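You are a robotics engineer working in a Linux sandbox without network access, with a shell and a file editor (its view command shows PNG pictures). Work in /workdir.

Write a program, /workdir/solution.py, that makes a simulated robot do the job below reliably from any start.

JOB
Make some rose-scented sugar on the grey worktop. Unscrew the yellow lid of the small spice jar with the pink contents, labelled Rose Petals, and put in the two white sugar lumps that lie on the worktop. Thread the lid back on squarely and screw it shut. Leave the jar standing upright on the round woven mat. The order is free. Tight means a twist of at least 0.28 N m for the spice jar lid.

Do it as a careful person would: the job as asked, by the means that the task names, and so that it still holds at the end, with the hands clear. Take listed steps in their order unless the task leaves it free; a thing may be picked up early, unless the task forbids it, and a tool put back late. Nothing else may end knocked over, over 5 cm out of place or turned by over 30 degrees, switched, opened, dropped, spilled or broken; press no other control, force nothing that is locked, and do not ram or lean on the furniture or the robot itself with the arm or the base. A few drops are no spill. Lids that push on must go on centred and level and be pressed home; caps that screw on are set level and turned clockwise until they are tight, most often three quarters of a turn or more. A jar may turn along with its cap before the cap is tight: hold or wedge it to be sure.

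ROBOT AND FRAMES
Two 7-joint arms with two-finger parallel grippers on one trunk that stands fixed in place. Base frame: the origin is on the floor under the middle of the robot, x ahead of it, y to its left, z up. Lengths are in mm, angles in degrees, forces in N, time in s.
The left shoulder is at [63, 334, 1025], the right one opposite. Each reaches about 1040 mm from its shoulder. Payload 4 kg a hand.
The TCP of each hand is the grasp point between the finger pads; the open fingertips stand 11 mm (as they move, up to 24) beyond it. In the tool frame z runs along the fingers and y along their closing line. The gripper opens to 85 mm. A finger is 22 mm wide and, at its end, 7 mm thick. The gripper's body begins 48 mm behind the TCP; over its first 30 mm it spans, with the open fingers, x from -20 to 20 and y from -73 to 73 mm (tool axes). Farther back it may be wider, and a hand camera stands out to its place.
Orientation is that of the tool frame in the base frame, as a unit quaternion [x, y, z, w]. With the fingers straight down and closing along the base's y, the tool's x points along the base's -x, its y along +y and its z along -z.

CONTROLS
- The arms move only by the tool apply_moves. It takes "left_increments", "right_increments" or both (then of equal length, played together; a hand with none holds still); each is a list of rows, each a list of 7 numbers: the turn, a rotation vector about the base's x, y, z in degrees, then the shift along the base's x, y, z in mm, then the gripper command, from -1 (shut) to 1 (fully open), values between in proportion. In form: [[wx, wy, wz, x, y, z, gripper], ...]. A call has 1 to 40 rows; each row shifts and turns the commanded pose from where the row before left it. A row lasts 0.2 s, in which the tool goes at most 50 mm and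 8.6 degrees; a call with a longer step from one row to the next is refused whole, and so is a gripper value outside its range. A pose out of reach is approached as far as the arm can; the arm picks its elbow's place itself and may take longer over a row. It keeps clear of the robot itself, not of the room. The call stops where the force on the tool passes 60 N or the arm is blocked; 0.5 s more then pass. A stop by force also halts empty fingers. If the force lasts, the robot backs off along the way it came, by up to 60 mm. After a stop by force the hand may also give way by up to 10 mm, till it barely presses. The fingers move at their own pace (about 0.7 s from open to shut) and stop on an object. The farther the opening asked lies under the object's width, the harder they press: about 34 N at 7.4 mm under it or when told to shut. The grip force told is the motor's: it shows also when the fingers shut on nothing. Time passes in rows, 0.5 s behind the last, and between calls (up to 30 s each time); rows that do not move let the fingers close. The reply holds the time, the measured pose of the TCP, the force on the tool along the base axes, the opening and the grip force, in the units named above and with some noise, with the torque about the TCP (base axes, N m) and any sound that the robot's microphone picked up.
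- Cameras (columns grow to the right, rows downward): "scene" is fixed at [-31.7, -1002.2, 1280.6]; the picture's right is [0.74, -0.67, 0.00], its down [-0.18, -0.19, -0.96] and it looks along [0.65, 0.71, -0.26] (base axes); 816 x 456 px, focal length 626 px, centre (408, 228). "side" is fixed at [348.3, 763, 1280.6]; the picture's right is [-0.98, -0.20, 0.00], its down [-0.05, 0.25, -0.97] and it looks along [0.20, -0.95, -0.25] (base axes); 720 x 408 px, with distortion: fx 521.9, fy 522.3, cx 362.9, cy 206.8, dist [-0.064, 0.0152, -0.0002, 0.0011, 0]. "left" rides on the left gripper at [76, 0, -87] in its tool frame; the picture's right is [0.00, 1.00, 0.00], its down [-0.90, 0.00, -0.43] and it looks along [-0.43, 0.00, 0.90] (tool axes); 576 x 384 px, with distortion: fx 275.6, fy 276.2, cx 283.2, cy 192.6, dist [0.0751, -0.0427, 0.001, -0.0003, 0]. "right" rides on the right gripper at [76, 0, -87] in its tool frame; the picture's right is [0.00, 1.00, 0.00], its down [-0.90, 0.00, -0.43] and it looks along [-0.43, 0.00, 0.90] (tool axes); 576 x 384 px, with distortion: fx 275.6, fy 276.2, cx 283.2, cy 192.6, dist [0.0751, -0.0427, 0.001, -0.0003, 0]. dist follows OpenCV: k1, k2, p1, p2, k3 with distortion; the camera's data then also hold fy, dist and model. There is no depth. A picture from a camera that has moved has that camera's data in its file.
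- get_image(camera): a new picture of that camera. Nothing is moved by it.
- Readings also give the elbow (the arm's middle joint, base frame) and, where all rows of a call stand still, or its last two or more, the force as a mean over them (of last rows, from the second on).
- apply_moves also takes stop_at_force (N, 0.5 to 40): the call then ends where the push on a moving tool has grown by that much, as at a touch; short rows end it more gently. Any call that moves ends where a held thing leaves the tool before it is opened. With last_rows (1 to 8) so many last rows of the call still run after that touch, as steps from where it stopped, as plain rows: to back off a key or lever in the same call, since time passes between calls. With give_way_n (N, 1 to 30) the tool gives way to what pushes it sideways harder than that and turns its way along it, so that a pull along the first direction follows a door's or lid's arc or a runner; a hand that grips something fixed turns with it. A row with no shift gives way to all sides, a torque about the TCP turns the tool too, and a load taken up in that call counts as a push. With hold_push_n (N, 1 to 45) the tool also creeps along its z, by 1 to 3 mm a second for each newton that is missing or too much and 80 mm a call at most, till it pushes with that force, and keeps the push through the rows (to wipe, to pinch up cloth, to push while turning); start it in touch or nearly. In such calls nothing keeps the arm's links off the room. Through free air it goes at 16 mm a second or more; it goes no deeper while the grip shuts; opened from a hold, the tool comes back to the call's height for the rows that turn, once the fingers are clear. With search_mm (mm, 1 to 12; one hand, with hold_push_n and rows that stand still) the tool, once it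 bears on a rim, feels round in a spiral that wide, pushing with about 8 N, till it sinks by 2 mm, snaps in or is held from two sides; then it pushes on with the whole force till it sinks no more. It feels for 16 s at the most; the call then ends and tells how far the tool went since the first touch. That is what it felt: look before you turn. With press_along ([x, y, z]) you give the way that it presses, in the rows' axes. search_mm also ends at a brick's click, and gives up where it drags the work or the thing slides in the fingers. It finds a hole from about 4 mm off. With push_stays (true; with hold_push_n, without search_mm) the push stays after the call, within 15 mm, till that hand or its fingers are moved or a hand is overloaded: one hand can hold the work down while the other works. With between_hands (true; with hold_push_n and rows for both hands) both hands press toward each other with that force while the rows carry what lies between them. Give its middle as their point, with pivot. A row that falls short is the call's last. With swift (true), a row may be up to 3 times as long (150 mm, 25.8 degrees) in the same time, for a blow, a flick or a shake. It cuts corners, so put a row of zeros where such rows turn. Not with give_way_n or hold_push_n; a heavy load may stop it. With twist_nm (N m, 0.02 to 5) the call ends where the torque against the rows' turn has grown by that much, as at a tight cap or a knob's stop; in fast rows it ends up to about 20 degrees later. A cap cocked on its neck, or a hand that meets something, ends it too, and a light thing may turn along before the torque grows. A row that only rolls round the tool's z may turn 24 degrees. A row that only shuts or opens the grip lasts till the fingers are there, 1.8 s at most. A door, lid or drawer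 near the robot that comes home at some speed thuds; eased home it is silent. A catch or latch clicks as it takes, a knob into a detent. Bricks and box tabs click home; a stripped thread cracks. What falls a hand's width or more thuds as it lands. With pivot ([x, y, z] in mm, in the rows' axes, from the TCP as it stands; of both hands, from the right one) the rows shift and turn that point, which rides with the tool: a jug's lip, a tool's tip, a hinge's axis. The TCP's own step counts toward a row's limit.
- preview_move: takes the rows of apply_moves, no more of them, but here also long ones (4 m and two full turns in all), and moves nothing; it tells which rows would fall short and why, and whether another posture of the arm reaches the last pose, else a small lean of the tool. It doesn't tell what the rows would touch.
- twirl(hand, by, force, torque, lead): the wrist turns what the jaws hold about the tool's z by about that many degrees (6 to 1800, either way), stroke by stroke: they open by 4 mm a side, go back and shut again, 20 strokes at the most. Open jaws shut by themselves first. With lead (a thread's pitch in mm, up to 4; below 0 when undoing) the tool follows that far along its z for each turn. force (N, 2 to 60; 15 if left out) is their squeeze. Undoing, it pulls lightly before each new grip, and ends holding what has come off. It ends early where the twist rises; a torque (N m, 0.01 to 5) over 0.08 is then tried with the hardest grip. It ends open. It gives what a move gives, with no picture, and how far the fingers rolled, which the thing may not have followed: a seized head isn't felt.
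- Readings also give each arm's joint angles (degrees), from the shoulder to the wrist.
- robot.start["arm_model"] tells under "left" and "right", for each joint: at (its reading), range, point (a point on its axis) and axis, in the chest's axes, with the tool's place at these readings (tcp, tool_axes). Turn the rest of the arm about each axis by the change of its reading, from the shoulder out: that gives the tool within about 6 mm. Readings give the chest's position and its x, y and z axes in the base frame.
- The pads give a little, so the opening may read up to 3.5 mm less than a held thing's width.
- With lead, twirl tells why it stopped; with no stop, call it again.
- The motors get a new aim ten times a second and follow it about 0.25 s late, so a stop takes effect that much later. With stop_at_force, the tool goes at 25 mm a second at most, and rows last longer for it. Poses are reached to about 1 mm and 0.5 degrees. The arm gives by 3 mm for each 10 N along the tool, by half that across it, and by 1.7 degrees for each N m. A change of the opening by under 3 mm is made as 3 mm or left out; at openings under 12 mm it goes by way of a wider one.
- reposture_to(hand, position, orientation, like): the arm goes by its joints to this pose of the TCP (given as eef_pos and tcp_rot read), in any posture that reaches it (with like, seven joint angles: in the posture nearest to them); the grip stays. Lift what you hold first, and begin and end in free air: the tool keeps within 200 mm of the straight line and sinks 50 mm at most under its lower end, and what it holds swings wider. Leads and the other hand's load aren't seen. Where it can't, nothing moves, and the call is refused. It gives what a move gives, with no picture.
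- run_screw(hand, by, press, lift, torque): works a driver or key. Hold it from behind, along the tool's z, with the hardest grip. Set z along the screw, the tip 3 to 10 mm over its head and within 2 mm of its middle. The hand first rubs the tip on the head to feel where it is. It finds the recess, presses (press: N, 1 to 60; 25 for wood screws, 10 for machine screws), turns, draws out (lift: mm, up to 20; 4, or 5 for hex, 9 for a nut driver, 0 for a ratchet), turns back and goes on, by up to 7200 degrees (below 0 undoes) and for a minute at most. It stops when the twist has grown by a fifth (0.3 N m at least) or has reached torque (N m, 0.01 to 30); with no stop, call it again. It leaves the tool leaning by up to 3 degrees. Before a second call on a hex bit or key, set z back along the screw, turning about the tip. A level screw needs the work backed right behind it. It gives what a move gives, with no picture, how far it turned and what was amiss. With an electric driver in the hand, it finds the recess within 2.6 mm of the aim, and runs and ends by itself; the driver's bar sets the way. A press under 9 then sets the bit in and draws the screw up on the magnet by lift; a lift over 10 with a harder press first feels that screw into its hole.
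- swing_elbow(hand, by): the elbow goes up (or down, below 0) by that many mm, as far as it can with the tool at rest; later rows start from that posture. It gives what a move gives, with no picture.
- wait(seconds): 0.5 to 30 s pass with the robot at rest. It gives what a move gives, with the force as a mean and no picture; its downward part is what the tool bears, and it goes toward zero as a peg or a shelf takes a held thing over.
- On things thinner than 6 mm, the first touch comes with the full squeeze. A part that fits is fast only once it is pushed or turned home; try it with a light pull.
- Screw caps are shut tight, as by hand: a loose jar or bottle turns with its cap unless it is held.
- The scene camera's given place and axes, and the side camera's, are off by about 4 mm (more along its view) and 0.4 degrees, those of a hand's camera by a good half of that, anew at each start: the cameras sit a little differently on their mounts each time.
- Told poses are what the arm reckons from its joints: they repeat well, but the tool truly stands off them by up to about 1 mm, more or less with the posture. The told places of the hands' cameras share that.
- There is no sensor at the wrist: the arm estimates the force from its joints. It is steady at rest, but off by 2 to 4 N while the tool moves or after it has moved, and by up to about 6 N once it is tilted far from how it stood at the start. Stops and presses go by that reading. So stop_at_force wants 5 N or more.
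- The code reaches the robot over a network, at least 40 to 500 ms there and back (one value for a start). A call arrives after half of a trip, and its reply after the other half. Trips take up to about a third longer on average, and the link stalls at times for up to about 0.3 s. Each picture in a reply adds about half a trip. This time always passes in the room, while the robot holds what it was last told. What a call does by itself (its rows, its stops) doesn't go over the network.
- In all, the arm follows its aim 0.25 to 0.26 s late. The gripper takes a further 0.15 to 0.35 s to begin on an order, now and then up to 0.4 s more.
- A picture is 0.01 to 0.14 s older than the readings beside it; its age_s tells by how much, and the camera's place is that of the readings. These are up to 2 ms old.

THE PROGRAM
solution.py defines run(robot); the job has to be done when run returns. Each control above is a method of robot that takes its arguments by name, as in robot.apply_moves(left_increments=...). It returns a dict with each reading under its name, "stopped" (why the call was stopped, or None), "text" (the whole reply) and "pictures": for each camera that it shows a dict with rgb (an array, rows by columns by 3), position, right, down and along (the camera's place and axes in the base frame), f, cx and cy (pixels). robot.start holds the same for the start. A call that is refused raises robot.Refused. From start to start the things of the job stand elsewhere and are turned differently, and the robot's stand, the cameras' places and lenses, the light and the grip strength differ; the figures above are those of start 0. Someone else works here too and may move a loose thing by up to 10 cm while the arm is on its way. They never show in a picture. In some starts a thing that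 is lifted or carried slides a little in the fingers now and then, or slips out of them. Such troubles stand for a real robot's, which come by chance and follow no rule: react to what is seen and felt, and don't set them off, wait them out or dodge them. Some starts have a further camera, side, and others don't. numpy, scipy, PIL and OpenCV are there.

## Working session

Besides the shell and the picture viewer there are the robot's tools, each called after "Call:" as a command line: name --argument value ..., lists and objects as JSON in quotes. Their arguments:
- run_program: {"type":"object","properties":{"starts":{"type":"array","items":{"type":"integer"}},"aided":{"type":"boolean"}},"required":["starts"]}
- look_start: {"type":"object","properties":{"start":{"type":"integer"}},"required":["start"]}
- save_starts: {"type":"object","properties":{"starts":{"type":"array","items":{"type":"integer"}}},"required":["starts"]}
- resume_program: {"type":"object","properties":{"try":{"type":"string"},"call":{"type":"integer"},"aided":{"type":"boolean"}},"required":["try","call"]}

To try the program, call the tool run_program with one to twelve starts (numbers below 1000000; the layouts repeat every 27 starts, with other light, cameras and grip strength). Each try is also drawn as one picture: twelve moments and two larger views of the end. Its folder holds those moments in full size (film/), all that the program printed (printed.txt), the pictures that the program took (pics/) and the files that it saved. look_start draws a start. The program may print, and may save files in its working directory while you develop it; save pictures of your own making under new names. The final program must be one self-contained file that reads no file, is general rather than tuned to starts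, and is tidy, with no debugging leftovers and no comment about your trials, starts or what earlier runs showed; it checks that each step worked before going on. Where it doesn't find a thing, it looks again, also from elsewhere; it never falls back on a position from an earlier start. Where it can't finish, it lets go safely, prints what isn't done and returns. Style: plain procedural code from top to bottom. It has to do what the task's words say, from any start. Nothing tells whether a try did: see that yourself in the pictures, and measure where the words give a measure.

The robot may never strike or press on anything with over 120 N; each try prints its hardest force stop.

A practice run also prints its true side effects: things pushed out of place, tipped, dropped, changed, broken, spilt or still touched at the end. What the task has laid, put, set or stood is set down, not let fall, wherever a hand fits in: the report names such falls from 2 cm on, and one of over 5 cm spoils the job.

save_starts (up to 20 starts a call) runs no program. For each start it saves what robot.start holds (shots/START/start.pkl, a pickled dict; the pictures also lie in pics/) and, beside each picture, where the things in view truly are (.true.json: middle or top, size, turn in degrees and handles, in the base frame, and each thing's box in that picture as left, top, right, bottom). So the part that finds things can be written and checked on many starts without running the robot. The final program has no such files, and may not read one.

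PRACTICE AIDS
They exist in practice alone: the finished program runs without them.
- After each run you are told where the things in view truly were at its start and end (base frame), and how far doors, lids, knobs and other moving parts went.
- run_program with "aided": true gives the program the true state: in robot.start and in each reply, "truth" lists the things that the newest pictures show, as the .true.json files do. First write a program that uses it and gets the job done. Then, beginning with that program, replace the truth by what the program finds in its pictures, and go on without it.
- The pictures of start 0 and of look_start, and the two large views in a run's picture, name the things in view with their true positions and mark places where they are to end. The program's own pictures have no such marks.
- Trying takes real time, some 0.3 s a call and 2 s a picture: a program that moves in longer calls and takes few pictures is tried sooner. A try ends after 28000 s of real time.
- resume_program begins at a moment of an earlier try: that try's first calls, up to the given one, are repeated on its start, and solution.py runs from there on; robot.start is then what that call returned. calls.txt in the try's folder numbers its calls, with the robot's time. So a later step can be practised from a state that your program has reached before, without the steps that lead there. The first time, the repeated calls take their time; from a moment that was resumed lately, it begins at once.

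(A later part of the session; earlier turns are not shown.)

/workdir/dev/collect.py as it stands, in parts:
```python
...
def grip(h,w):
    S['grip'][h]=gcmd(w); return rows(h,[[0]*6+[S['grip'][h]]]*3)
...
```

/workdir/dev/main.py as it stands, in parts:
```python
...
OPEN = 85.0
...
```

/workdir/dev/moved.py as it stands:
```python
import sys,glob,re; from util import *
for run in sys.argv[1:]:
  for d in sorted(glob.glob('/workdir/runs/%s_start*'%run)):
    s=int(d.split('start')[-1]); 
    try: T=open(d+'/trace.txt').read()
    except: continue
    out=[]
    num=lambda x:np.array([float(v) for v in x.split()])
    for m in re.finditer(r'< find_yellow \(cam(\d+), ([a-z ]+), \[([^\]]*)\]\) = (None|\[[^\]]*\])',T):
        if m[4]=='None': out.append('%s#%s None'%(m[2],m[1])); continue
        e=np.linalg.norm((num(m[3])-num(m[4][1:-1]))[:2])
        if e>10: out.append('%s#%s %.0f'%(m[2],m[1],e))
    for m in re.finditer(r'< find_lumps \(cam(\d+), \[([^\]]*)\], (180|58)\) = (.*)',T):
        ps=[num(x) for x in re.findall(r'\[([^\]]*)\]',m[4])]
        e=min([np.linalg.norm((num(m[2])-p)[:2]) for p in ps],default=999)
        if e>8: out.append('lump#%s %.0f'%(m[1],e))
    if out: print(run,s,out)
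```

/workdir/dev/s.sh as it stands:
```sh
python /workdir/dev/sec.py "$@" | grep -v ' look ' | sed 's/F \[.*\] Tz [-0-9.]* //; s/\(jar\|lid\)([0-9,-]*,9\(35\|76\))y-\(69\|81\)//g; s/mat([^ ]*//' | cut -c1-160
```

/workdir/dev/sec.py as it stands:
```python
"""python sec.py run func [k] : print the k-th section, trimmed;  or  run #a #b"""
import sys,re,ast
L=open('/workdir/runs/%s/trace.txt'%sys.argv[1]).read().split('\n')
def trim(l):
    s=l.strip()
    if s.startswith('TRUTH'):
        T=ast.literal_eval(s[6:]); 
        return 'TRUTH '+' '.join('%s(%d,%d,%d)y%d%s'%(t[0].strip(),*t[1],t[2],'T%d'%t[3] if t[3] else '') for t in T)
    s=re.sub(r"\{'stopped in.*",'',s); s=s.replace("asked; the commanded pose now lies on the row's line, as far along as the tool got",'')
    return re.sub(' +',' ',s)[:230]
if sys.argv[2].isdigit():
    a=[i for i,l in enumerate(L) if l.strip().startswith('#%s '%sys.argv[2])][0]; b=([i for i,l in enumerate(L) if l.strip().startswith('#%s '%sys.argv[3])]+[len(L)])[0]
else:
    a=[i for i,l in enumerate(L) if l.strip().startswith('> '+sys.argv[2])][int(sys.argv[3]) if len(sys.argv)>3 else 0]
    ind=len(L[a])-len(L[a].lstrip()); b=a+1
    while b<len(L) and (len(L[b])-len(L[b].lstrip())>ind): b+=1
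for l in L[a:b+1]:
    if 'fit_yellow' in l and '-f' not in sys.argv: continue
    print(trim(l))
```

Call:
run_program --starts '[454704,637117,940598,54010,826610,443385,94466,280254,203026,660559,832697,439009]'

```text
start 454704: the program ran to its end; ended at 319 s after 158 calls; force stops 0; side effects: none; picture: runs/020_start454704/film.png
truly, at the start (base frame, mm): spice jar middle [608.0, -345.0, 935.0], turned 83.0 degrees; woven table mat middle [584.0, -180.0, 894.0], turned 6.0 degrees; sugar lump middle [689.0, -409.0, 897.0], turned 116.0 degrees; sugar lump middle [577.0, 143.0, 897.0], turned -112.0 degrees; spice jar lid middle [608.0, -345.0, 976.0], turned 83.0 degrees; dishwasher program dial middle [408.0, 90.0, 772.0], turned to 0.0 degrees (shut 0.0, open 240.0); dishwasher power button middle [417.0, 150.0, 766.0], slid to -0.0 (shut 0.0, open 2.0)
truly, at the end (base frame, mm): spice jar middle [586.0, -180.0, 943.0], turned 97.0 degrees; woven table mat middle [586.0, -181.0, 894.0], turned 6.0 degrees; sugar lump middle [585.0, -181.0, 909.0], turned 110.0 degrees; sugar lump middle [584.0, -183.0, 924.0], turned -163.0 degrees; spice jar lid middle [808.0, -430.0, 976.0], turned -69.0 degrees; spice jar lid middle [818.0, -580.0, 976.0], turned -81.0 degrees; spice jar middle [808.0, -430.0, 935.0], turned -69.0 degrees; spice jar middle [818.0, -580.0, 935.0], turned -81.0 degrees; spice jar lid middle [586.0, -180.0, 984.0], turned 7.0 degrees; hanging mug middle [887.0, 509.0, 1317.0], turned -90.0 degrees; coffee grinder speed dial middle [839.0, -740.0, 986.0], turned to 0.0 degrees (shut 0.0, open 120.0); hanging mug middle [887.0, 649.0, 1317.0], turned -90.0 degrees; cutlery drawer middle [628.0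, -443.0, 708.0], slid to 0.0 (shut 0.0, open 368.0); coffee grinder middle [910.0, -740.0, 1045.0], turned -90.0 degrees
truly, parts that move: dishwasher program dial turns from 0 (shut) to 240 (open) degrees: 0 at the start, 0 to 0 on the way, 0 at the end; dishwasher power button slides from 0 (shut) to 2 (open) mm: -0 at the start, -0 to -0 on the way, -0 at the end; extractor switch turns from -8 (shut) to 8 (open) degrees: -8 at the start, -8 to -8 on the way, -8 at the end; dishwasher start button slides from 0 (shut) to 2 (open) mm: -0 at the start, -0 to -0 on the way, -0 at the end; cutlery drawer slides from 0 (shut) to 368 (open) mm: 0 at the start, 0 to 0 on the way, 0 at the end; coffee grinder speed dial turns from 0 (shut) to 120 (open) degrees: 0 at the start, 0 to 0 on the way, 0 at the end; serving tool drawer slides from 0 (shut) to 368 (open) mm: 0 at the start, 0 to 0 on the way, 0 at the end
The job is done.
t=319

start 637117: the program ran to its end; ended at 328 s after 151 calls; force stops 0; side effects: none; picture: runs/020_start637117/film.png
truly, at the start (base frame, mm): spice jar middle [691.0, -403.0, 935.0], turned -75.0 degrees; woven table mat middle [585.0, -197.0, 894.0], turned 160.0 degrees; sugar lump middle [483.0, -432.0, 897.0], turned -19.0 degrees; sugar lump middle [580.0, 140.0, 897.0], turned 148.0 degrees; dishwasher program dial middle [408.0, 90.0, 772.0], turned to 0.0 degrees (shut 0.0, open 240.0); dishwasher start button middle [417.0, -190.0, 766.0], slid to -0.0 (shut 0.0, open 2.0); spice jar lid middle [691.0, -403.0, 976.0], turned -75.0 degrees
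truly, at the end (base frame, mm): spice jar middle [585.0, -195.0, 943.0], turned -59.0 degrees; woven table mat middle [586.0, -198.0, 894.0], turned 160.0 degrees; sugar lump middle [589.0, -193.0, 924.0], turned 9.0 degrees; sugar lump middle [585.0, -196.0, 909.0], turned 88.0 degrees; spice jar lid middle [795.0, -430.0, 976.0], turned -69.0 degrees; spice jar lid middle [805.0, -580.0, 976.0], turned -81.0 degrees; spice jar middle [795.0, -430.0, 935.0], turned -69.0 degrees; spice jar middle [805.0, -580.0, 935.0], turned -81.0 degrees; spice jar lid middle [585.0, -195.0, 984.0], turned -149.0 degrees; hanging mug middle [887.0, 509.0, 1317.0], turned -90.0 degrees; hanging mug middle [887.0, 649.0, 1317.0], turned -90.0 degrees; cutlery drawer middle [628.0, -443.0, 708.0], slid to 0.0 (shut 0.0, open 368.0)
truly, parts that move: dishwasher program dial turns from 0 (shut) to 240 (open) degrees: 0 at the start, 0 to 0 on the way, 0 at the end; dishwasher start button slides from 0 (shut) to 2 (open) mm: -0 at the start, -0 to -0 on the way, -0 at the end; extractor switch turns from -8 (shut) to 8 (open) degrees: -8 at the start, -8 to -8 on the way, -8 at the end; dishwasher power button slides from 0 (shut) to 2 (open) mm: -0 at the start, -0 to -0 on the way, -0 at the end; cutlery drawer slides from 0 (shut) to 368 (open) mm: 0 at the start, 0 to 0 on the way, 0 at the end; coffee grinder speed dial turns from 0 (shut) to 120 (open) degrees: 0 at the start, 0 to 0 on the way, 0 at the end
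The job is done.
t=328

start 940598: the program ran to its end; ended at 345 s after 149 calls; force stops 0; side effects: none; picture: runs/020_start940598/film.png
truly, at the start (base frame, mm): spice jar middle [801.0, -624.0, 935.0], turned 173.0 degrees; woven table mat middle [606.0, -103.0, 894.0], turned 6.0 degrees; sugar lump middle [624.0, -297.0, 897.0], turned -170.0 degrees; sugar lump middle [587.0, 51.0, 897.0], turned -76.0 degrees
truly, at the end (base frame, mm): spice jar middle [588.0, -111.0, 943.0], turned -144.0 degrees; woven table mat middle [606.0, -104.0, 894.0], turned 6.0 degrees; sugar lump middle [588.0, -111.0, 909.0], turned -154.0 degrees; sugar lump middle [584.0, -118.0, 924.0], turned -66.0 degrees; spice jar lid middle [890.0, -509.0, 976.0], turned -81.0 degrees; spice jar lid middle [880.0, -359.0, 976.0], turned -69.0 degrees; spice jar middle [890.0, -509.0, 935.0], turned -81.0 degrees; coffee grinder speed dial middle [839.0, -740.0, 986.0], turned to 0.0 degrees (shut 0.0, open 120.0); spice jar lid middle [588.0, -111.0, 984.0], turned 129.0 degrees; spice jar middle [880.0, -359.0, 935.0], turned -69.0 degrees; cutlery drawer middle [628.0, -443.0, 708.0], slid to 0.0 (shut 0.0, open 368.0)
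truly, parts that move: extractor switch turns from -8 (shut) to 8 (open) degrees: -8 at the start, -8 to -8 on the way, -8 at the end; dishwasher program dial turns from 0 (shut) to 240 (open) degrees: 0 at the start, 0 to 0 on the way, 0 at the end; coffee grinder speed dial turns from 0 (shut) to 120 (open) degrees: 0 at the start, 0 to 0 on the way, 0 at the end; air fryer temperature dial turns from 0 (shut) to 270 (open) degrees: 0 at the start, 0 to 0 on the way, 0 at the end; cutlery drawer slides from 0 (shut) to 368 (open) mm: 0 at the start, 0 to 0 on the way, 0 at the end; air fryer basket slides from 0 (shut) to 195 (open) mm: 0 at the start, 0 to 0 on the way, 0 at the end
The job is done.
t=345

start 54010: the program ran to its end; ended at 386 s after 154 calls; force stops 0; side effects: none; picture: runs/020_start54010/film.png
truly, at the start (base frame, mm): spice jar middle [919.0, 184.0, 935.0], turned 134.0 degrees; woven table mat middle [593.0, 480.0, 894.0], turned -45.0 degrees; sugar lump middle [644.0, 292.0, 897.0], turned -27.0 degrees; sugar lump middle [413.0, 423.0, 897.0], turned -66.0 degrees; dishwasher start button middle [429.0, 302.0, 766.0], slid to -0.0 (shut 0.0, open 2.0)
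truly, at the end (base frame, mm): spice jar middle [572.0, 456.0, 943.0], turned 162.0 degrees; woven table mat middle [590.0, 482.0, 894.0], turned -45.0 degrees; sugar lump middle [571.0, 456.0, 924.0], turned 10.0 degrees; sugar lump middle [571.0, 457.0, 909.0], turned -76.0 degrees; spice jar lid middle [572.0, 456.0, 984.0], turned 70.0 degrees; tissue box middle [756.0, 614.0, 926.0], turned -40.0 degrees
truly, parts that move: dishwasher start button slides from 0 (shut) to 2 (open) mm: -0 at the start, -0 to -0 on the way, -0 at the end; extractor switch turns from -8 (shut) to 8 (open) degrees: -8 at the start, -8 to -8 on the way, -8 at the end; coffee grinder speed dial turns from 0 (shut) to 120 (open) degrees: 0 at the start, 0 to 0 on the way, 0 at the end; air fryer temperature dial turns from 0 (shut) to 270 (open) degrees: 0 at the start, 0 to 0 on the way, 0 at the end; cutlery drawer slides from 0 (shut) to 368 (open) mm: 0 at the start, 0 to 0 on the way, 0 at the end; air fryer basket slides from 0 (shut) to 195 (open) mm: 0 at the start, 0 to 0 on the way, 0 at the end; dishwasher program dial turns from 0 (shut) to 240 (open) degrees: 0 at the start, 0 to 0 on the way, 0 at the end
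The job is done.
t=386

start 826610: the program ran to its end; ended at 381 s after 183 calls; force stops 0; side effects: none; picture: runs/020_start826610/film.png
truly, at the start (base frame, mm): spice jar middle [709.0, -457.0, 935.0], turned -29.0 degrees; woven table mat middle [731.0, -18.0, 894.0], turned 117.0 degrees; sugar lump middle [448.0, -374.0, 897.0], turned -13.0 degrees; sugar lump middle [470.0, 125.0, 897.0], turned 63.0 degrees; dishwasher program dial middle [408.0, 90.0, 772.0], turned to 0.0 degrees (shut 0.0, open 240.0); dishwasher power button middle [417.0, 150.0, 766.0], slid to -0.0 (shut 0.0, open 2.0); dishwasher start button middle [417.0, -190.0, 766.0], slid to -0.0 (shut 0.0, open 2.0)
truly, at the end (base frame, mm): spice jar middle [731.0, -16.0, 943.0], turned 8.0 degrees; woven table mat middle [731.0, -18.0, 894.0], turned 117.0 degrees; sugar lump middle [737.0, -18.0, 924.0], turned 24.0 degrees; sugar lump middle [731.0, -16.0, 909.0], turned 30.0 degrees; coffee grinder speed dial middle [839.0, -740.0, 986.0], turned to 0.0 degrees (shut 0.0, open 120.0)
truly, parts that move: dishwasher program dial turns from 0 (shut) to 240 (open) degrees: 0 at the start, 0 to 0 on the way, 0 at the end; dishwasher power button slides from 0 (shut) to 2 (open) mm: -0 at the start, -0 to -0 on the way, -0 at the end; dishwasher start button slides from 0 (shut) to 2 (open) mm: -0 at the start, -0 to -0 on the way, -0 at the end; extractor switch turns from -8 (shut) to 8 (open) degrees: -8 at the start, -8 to -8 on the way, -8 at the end; coffee grinder speed dial turns from 0 (shut) to 120 (open) degrees: 0 at the start, 0 to 0 on the way, 0 at the end
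The job is done.
t=381

start 443385: the program ran to its end; ended at 506 s after 213 calls; force stops 0; side effects: none; picture: runs/020_start443385/film.png
truly, at the start (base frame, mm): spice jar middle [704.0, -437.0, 935.0], turned -132.0 degrees; woven table mat middle [711.0, 28.0, 894.0], turned 0.0 degrees; sugar lump middle [721.0, -177.0, 897.0], turned -91.0 degrees; sugar lump middle [502.0, 143.0, 897.0], turned 165.0 degrees
truly, at the end (base frame, mm): spice jar middle [712.0, 26.0, 943.0], turned -74.0 degrees; woven table mat middle [713.0, 29.0, 894.0], turned 0.0 degrees; sugar lump middle [709.0, 16.0, 924.0], turned -104.0 degrees; sugar lump middle [712.0, 15.0, 909.0], turned 100.0 degrees; hanging mug middle [887.0, 509.0, 1317.0], turned -90.0 degrees; hanging mug middle [887.0, 649.0, 1317.0], turned -90.0 degrees; spice jar lid middle [927.0, -430.0, 976.0], turned -69.0 degrees; spice jar lid middle [937.0, -580.0, 976.0], turned -81.0 degrees; cutlery drawer middle [628.0, -443.0, 708.0], slid to 0.0 (shut 0.0, open 368.0); spice jar middle [927.0, -430.0, 935.0], turned -69.0 degrees; coffee grinder middle [910.0, -740.0, 1045.0], turned -90.0 degrees
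truly, parts that move: dishwasher program dial turns from 0 (shut) to 240 (open) degrees: 0 at the start, 0 to 0 on the way, 0 at the end; coffee grinder speed dial turns from 0 (shut) to 120 (open) degrees: 0 at the start, 0 to 0 on the way, 0 at the end; cutlery drawer slides from 0 (shut) to 368 (open) mm: 0 at the start, 0 to 0 on the way, 0 at the end
The job is done.
t=505

start 94466: the program ran to its end; ended at 366 s after 155 calls; force stops 0; side effects: none; picture: runs/020_start94466/film.png
truly, at the start (base frame, mm): spice jar middle [676.0, -617.0, 935.0], turned 57.0 degrees; woven table mat middle [674.0, -78.0, 894.0], turned -91.0 degrees; sugar lump middle [605.0, -473.0, 897.0], turned 24.0 degrees; sugar lump middle [536.0, 159.0, 897.0], turned -165.0 degrees; spice jar lid middle [676.0, -617.0, 976.0], turned 57.0 degrees
truly, at the end (base frame, mm): spice jar middle [632.0, -93.0, 943.0], turned 98.0 degrees; woven table mat middle [675.0, -79.0, 894.0], turned -91.0 degrees; sugar lump middle [630.0, -92.0, 909.0], turned 22.0 degrees; sugar lump middle [623.0, -94.0, 924.0], turned -170.0 degrees; spice jar lid middle [855.0, -430.0, 976.0], turned -69.0 degrees; spice jar lid middle [865.0, -580.0, 976.0], turned -81.0 degrees; spice jar middle [855.0, -430.0, 935.0], turned -69.0 degrees; spice jar middle [865.0, -580.0, 935.0], turned -81.0 degrees; hanging mug middle [937.0, 509.0, 1317.0], turned -90.0 degrees; coffee grinder speed dial middle [889.0, -740.0, 986.0], turned to 0.0 degrees (shut 0.0, open 120.0); spice jar lid middle [632.0, -93.0, 984.0], turned 7.0 degrees
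truly, parts that move: dishwasher program dial turns from 0 (shut) to 240 (open) degrees: 0 at the start, 0 to 0 on the way, 0 at the end; dishwasher power button slides from 0 (shut) to 2 (open) mm: -0 at the start, -0 to -0 on the way, -0 at the end; dishwasher start button slides from 0 (shut) to 2 (open) mm: -0 at the start, -0 to -0 on the way, -0 at the end; coffee grinder speed dial turns from 0 (shut) to 120 (open) degrees: 0 at the start, 0 to 0 on the way, 0 at the end; air fryer temperature dial turns from 0 (shut) to 270 (open) degrees: 0 at the start, 0 to 0 on the way, 0 at the end; cutlery drawer slides from 0 (shut) to 368 (open) mm: 0 at the start, 0 to 0 on the way, 0 at the end; air fryer basket slides from 0 (shut) to 195 (open) mm: 0 at the start, 0 to 0 on the way, 0 at the end; serving tool drawer slides from 0 (shut) to 368 (open) mm: 0 at the start, 0 to 0 on the way, 0 at the end
The job is done.
t=366

start 280254: the program ran to its end; ended at 409 s after 179 calls; force stops 0; side effects: none; picture: runs/020_start280254/film.png
truly, at the start (base frame, mm): spice jar middle [886.0, -340.0, 935.0], turned -29.0 degrees; woven table mat middle [640.0, -11.0, 894.0], turned -56.0 degrees; sugar lump middle [731.0, -212.0, 897.0], turned -57.0 degrees; sugar lump middle [789.0, 312.0, 897.0], turned -110.0 degrees; dishwasher program dial middle [508.0, 190.0, 772.0], turned to 0.0 degrees (shut 0.0, open 240.0)
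truly, at the end (base frame, mm): spice jar middle [606.0, -36.0, 943.0], turned 0.0 degrees; woven table mat middle [643.0, -15.0, 894.0], turned -56.0 degrees; sugar lump middle [599.0, -33.0, 924.0], turned -62.0 degrees; sugar lump middle [605.0, -34.0, 909.0], turned -123.0 degrees; coffee grinder speed dial middle [939.0, -640.0, 986.0], turned to 0.0 degrees (shut 0.0, open 120.0)
truly, parts that move: dishwasher program dial turns from 0 (shut) to 240 (open) degrees: 0 at the start, 0 to 0 on the way, 0 at the end; dishwasher power button slides from 0 (shut) to 2 (open) mm: -0 at the start, -0 to -0 on the way, -0 at the end; extractor switch turns from -8 (shut) to 8 (open) degrees: -8 at the start, -8 to -8 on the way, -8 at the end; coffee grinder speed dial turns from 0 (shut) to 120 (open) degrees: 0 at the start, 0 to 0 on the way, 0 at the end; cutlery drawer slides from 0 (shut) to 368 (open) mm: 0 at the start, 0 to 0 on the way, 0 at the end; dishwasher start button slides from 0 (shut) to 2 (open) mm: -0 at the start, -0 to -0 on the way, -0 at the end; serving tool drawer slides from 0 (shut) to 368 (open) mm: 0 at the start, 0 to 0 on the way, 0 at the end
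The job is done.
t=409

start 203026: the program ran to its end; ended at 316 s after 148 calls; force stops 0; side effects: none; picture: runs/020_start203026/film.png
truly, at the start (base frame, mm): spice jar middle [1003.0, -291.0, 935.0], turned -164.0 degrees; woven table mat middle [529.0, -149.0, 894.0], turned -1.0 degrees; sugar lump middle [613.0, -401.0, 897.0], turned -120.0 degrees; sugar lump middle [537.0, 31.0, 897.0], turned 124.0 degrees; dishwasher start button middle [417.0, -190.0, 766.0], slid to -0.0 (shut 0.0, open 2.0); dishwasher program dial middle [408.0, 90.0, 772.0], turned to 0.0 degrees (shut 0.0, open 240.0); dishwasher power button middle [417.0, 150.0, 766.0], slid to -0.0 (shut 0.0, open 2.0)
truly, at the end (base frame, mm): spice jar middle [532.0, -147.0, 943.0], turned -150.0 degrees; woven table mat middle [529.0, -151.0, 894.0], turned -1.0 degrees; sugar lump middle [534.0, -149.0, 909.0], turned -70.0 degrees; sugar lump middle [535.0, -149.0, 924.0], turned 105.0 degrees; spice jar lid middle [532.0, -147.0, 984.0], turned 120.0 degrees; spice jar lid middle [890.0, -441.0, 976.0], turned -81.0 degrees; coffee grinder speed dial middle [839.0, -740.0, 986.0], turned to 0.0 degrees (shut 0.0, open 120.0); spice jar middle [890.0, -441.0, 935.0], turned -81.0 degrees; spice jar lid middle [880.0, -291.0, 976.0], turned -69.0 degrees; coffee grinder middle [910.0, -740.0, 1045.0], turned -90.0 degrees
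truly, parts that move: dishwasher start button slides from 0 (shut) to 2 (open) mm: -0 at the start, -0 to -0 on the way, -0 at the end; dishwasher program dial turns from 0 (shut) to 240 (open) degrees: 0 at the start, 0 to 0 on the way, 0 at the end; dishwasher power button slides from 0 (shut) to 2 (open) mm: -0 at the start, -0 to -0 on the way, -0 at the end; extractor switch turns from -8 (shut) to 8 (open) degrees: -8 at the start, -8 to -8 on the way, -8 at the end; coffee grinder speed dial turns from 0 (shut) to 120 (open) degrees: 0 at the start, 0 to 0 on the way, 0 at the end
The job is done.
t=316

start 660559: the program ran to its end; ended at 352 s after 151 calls; force stops 0; side effects: none; picture: runs/020_start660559/film.png
truly, at the start (base frame, mm): spice jar middle [973.0, -412.0, 935.0], turned 178.0 degrees; woven table mat middle [625.0, -230.0, 894.0], turned -90.0 degrees; sugar lump middle [431.0, -220.0, 897.0], turned 164.0 degrees; sugar lump middle [615.0, 106.0, 897.0], turned 175.0 degrees; dishwasher start button middle [417.0, -240.0, 766.0], slid to -0.0 (shut 0.0, open 2.0)
truly, at the end (base frame, mm): spice jar middle [623.0, -226.0, 943.0], turned -165.0 degrees; woven table mat middle [627.0, -230.0, 894.0], turned -90.0 degrees; sugar lump middle [621.0, -225.0, 924.0], turned -169.0 degrees; sugar lump middle [625.0, -226.0, 909.0], turned -167.0 degrees; spice jar lid middle [815.0, -480.0, 976.0], turned -69.0 degrees; spice jar lid middle [623.0, -226.0, 984.0], turned 103.0 degrees; spice jar middle [815.0, -480.0, 935.0], turned -69.0 degrees; spice jar lid middle [825.0, -630.0, 976.0], turned -81.0 degrees; spice jar middle [825.0, -630.0, 935.0], turned -81.0 degrees; hanging mug middle [887.0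, 459.0, 1317.0], turned -90.0 degrees; hanging mug middle [887.0, 599.0, 1317.0], turned -90.0 degrees; coffee grinder speed dial middle [839.0, -790.0, 986.0], turned to 0.0 degrees (shut 0.0, open 120.0)
truly, parts that move: dishwasher start button slides from 0 (shut) to 2 (open) mm: -0 at the start, -0 to -0 on the way, -0 at the end; extractor switch turns from -8 (shut) to 8 (open) degrees: -8 at the start, -8 to -8 on the way, -8 at the end; coffee grinder speed dial turns from 0 (shut) to 120 (open) degrees: 0 at the start, 0 to 0 on the way, 0 at the end
The job is done.
t=352

start 832697: the program ran to its end; ended at 355 s after 150 calls; force stops 0; side effects: none; picture: runs/020_start832697/film.png
truly, at the start (base frame, mm): spice jar middle [771.0, -734.0, 935.0], turned 0.0 degrees; woven table mat middle [531.0, -108.0, 894.0], turned 121.0 degrees; sugar lump middle [570.0, -408.0, 897.0], turned 165.0 degrees; sugar lump middle [485.0, 136.0, 897.0], turned 13.0 degrees; dishwasher program dial middle [408.0, 90.0, 772.0], turned to 0.0 degrees (shut 0.0, open 240.0); dishwasher start button middle [417.0, -190.0, 766.0], slid to -0.0 (shut 0.0, open 2.0)
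truly, at the end (base frame, mm): spice jar middle [534.0, -109.0, 943.0], turned 55.0 degrees; woven table mat middle [532.0, -110.0, 894.0], turned 121.0 degrees; sugar lump middle [533.0, -109.0, 924.0], turned -150.0 degrees; sugar lump middle [534.0, -109.0, 909.0], turned 26.0 degrees; spice jar lid middle [798.0, -430.0, 976.0], turned -69.0 degrees; spice jar lid middle [808.0, -580.0, 976.0], turned -81.0 degrees; spice jar middle [798.0, -430.0, 935.0], turned -69.0 degrees; spice jar middle [808.0, -580.0, 935.0], turned -81.0 degrees; hanging mug middle [887.0, 509.0, 1317.0], turned -90.0 degrees; coffee grinder speed dial middle [839.0, -740.0, 986.0], turned to 0.0 degrees (shut 0.0, open 120.0); spice jar lid middle [534.0, -109.0, 984.0], turned -38.0 degrees; cutlery drawer middle [628.0, -443.0, 708.0], slid to 0.0 (shut 0.0, open 368.0)
truly, parts that move: dishwasher program dial turns from 0 (shut) to 240 (open) degrees: 0 at the start, 0 to 0 on the way, 0 at the end; dishwasher start button slides from 0 (shut) to 2 (open) mm: -0 at the start, -0 to -0 on the way, -0 at the end; extractor switch turns from -8 (shut) to 8 (open) degrees: -8 at the start, -8 to -8 on the way, -8 at the end; coffee grinder speed dial turns from 0 (shut) to 120 (open) degrees: 0 at the start, 0 to 0 on the way, 0 at the end; air fryer temperature dial turns from 0 (shut) to 270 (open) degrees: 0 at the start, 0 to 0 on the way, 0 at the end; air fryer basket slides from 0 (shut) to 195 (open) mm: 0 at the start, 0 to 0 on the way, 0 at the end; air fryer timer dial turns from 0 (shut) to 270 (open) degrees: 0 at the start, 0 to 0 on the way, 0 at the end; cutlery drawer slides from 0 (shut) to 368 (open) mm: 0 at the start, 0 to 0 on the way, 0 at the end
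The job is done.
t=355

start 439009: the program ran to its end; ended at 354 s after 151 calls; force stops 0; side effects: none; picture: runs/020_start439009/film.png
truly, at the start (base frame, mm): spice jar middle [767.0, -533.0, 935.0], turned -113.0 degrees; woven table mat middle [692.0, -190.0, 894.0], turned 80.0 degrees; sugar lump middle [699.0, -544.0, 897.0], turned 119.0 degrees; sugar lump middle [654.0, 157.0, 897.0], turned 65.0 degrees
truly, at the end (base frame, mm): spice jar middle [659.0, -202.0, 943.0], turned -86.0 degrees; woven table mat middle [692.0, -191.0, 894.0], turned 80.0 degrees; sugar lump middle [659.0, -210.0, 924.0], turned -169.0 degrees; sugar lump middle [658.0, -203.0, 909.0], turned 5.0 degrees; spice jar lid middle [659.0, -202.0, 984.0], turned -175.0 degrees; hanging mug middle [937.0, 509.0, 1317.0], turned -90.0 degrees; coffee grinder speed dial middle [889.0, -740.0, 986.0], turned to 0.0 degrees (shut 0.0, open 120.0)
truly, parts that move: dishwasher program dial turns from 0 (shut) to 240 (open) degrees: 0 at the start, 0 to 0 on the way, 0 at the end; dishwasher start button slides from 0 (shut) to 2 (open) mm: -0 at the start, -0 to -0 on the way, -0 at the end; dishwasher power button slides from 0 (shut) to 2 (open) mm: -0 at the start, -0 to -0 on the way, -0 at the end; coffee grinder speed dial turns from 0 (shut) to 120 (open) degrees: 0 at the start, 0 to 0 on the way, 0 at the end; cutlery drawer slides from 0 (shut) to 368 (open) mm: 0 at the start, 0 to 0 on the way, 0 at the end; extractor switch turns from -8 (shut) to 8 (open) degrees: -8 at the start, -8 to -8 on the way, -8 at the end; serving tool drawer slides from 0 (shut) to 368 (open) mm: 0 at the start, 0 to 0 on the way, 0 at the end
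The job is done.
t=354
```

```bash
cd /workdir/dev; cp main.py main_v020.py
cat > e.sh <<'EOF'
python /workdir/dev/ev.py $1 | cut -c10-400 | sed 's/holdL gripR unscrewR layR/OPEN/; s/holdR gripL unscrewL layL/OPEN/; s/ t sank and bears again, or is held from / rim/; s/survey carry. OPEN/../; s/ready. hold. grip. seat./SEAT/g; s/The job is done./ok/'
EOF
sh e.sh 020; python moved.py 020
```

```text
54010 .. pick dropL pick dropL survey SEAT !S screwL survey | ok t=386 
94466 .. pick dropR pick dropR survey SEAT !S screwR survey | ok t=366 
203026 .. pick dropR pick dropR survey SEAT screwR survey | ok t=316 
280254 .. pick dropL pick dropR survey SEAT F layR SEAT !S screwR survey | ok t=409 
439009 .. pick dropR pick dropR survey SEAT screwR survey | ok t=354 
443385 .. pick dropL pick dropR survey SEAT screwR survey carryR [#159 ow 5 (right hand)': 'the held thing left] !S F search stand turnL carryL carryR survey | ok t=505 
454704 survey carryR [#20 ow 7 (right hand)': 'the held thing left] !S F carryR OPEN pick dropR pick dropR survey SEAT screwR survey | ok t=319 
637117 .. pick dropR pick dropR survey SEAT screwR survey | ok t=328 
660559 .. pick dropR pick dropR survey SEAT !S [#125 rim] screwR survey | ok t=352 
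826610 .. pick dropR [#69 'thud'] pick dropR survey SEAT screwR survey carryR survey | ok t=381 
832697 .. pick dropR pick dropR survey SEAT screwR survey | ok t=355 
940598 .. pick dropR [#70 'thud'] pick dropR survey SEAT screwR survey | ok t=345 
020 443385 ['shut jar#163 None']
020 454704 ['shut jar#24 62']
```

```bash
cd /workdir/dev; sh s.sh 020_start280254 seat_lid 0 | head -14; grep -h "fit_yellow (cam[0-9]*, lid, .*(6, 6, 0)" ../runs/020_start280254/trace.txt; sh s.sh 020_start443385 stand_jar_up 0 | grep -v "^#" | head -16
```

```text
> seat_lid (right) t=245
#116 apply r 246.8 [ 627.1 -183.9 1043.2] y14.6 t0.1 w41.2/37 q [11 40 -9 49 6 91 -3]
#117 apply r 249.1 [ 585.8 -46.1 1044.9] y28.6 t0.0 w41.2/36 q [ 24 43 -12 44 8 94 -3]
< find_yellow (cam118, open jar, [605.2 -36.1 898. ]) = [605.5 -36. 898. ]
< seat_lid = False
    < fit_yellow (cam118, lid, [ 585.8  -46.1 1019.9], (6, 6, 0)) = ([ 581.2  -48.9 1019.9], 0.75)
    < fit_yellow (cam149, lid, [ 586.4  -46.8 1019.2], (6, 6, 0)) = ([ 586.5  -46.2 1019.2], 0.88)
> stand_jar_up ([515.7 -67.7 890. ]) t=389
< find_yellow (cam166, shut jar, [515.7 -67.7 890. ], 300) = None
< find_lying_jar (cam166) = ([520. -66.6 890. ], -178.72)
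< plan_lying_grip ([520. -66.6 890. ], -178.72) = (left, [ 514.5 -66.7 929. -178.7 -20. 0. ], True)
< find_yellow (cam169, shut jar, [520. -66.6 890. ], 300) = None
< find_lying_jar (cam169) = ([521.4 -68.1 890. ], -178.56)
< plan_lying_grip ([521.4 -68.1 890. ], -178.56) = (left, [ 515.9 -68.3 929. -178.6 -20. 0. ], True)
> turn_lying_jar (left, [521.4 -68.1 890. ], [ 515.9 -68.3 929. -178.6 -20. 0. ], True) t=414
> carry_jar (left, [521.4 -68.1 890. ], [558. -12. 890.], <lambda>) t=414
< low_way ([521.4 -68.1 890. ], [558. -12. 890.]) = ([558. -12. 890.])
< carry_jar = True
< find_yellow (cam186, shut jar, [557.8 -13.1 890. ], 300) = [557.9 -12.2 890. ]
< find_lying_jar (cam186) = None
< stand_jar_up = [557.9 -12.2 890. ]
```

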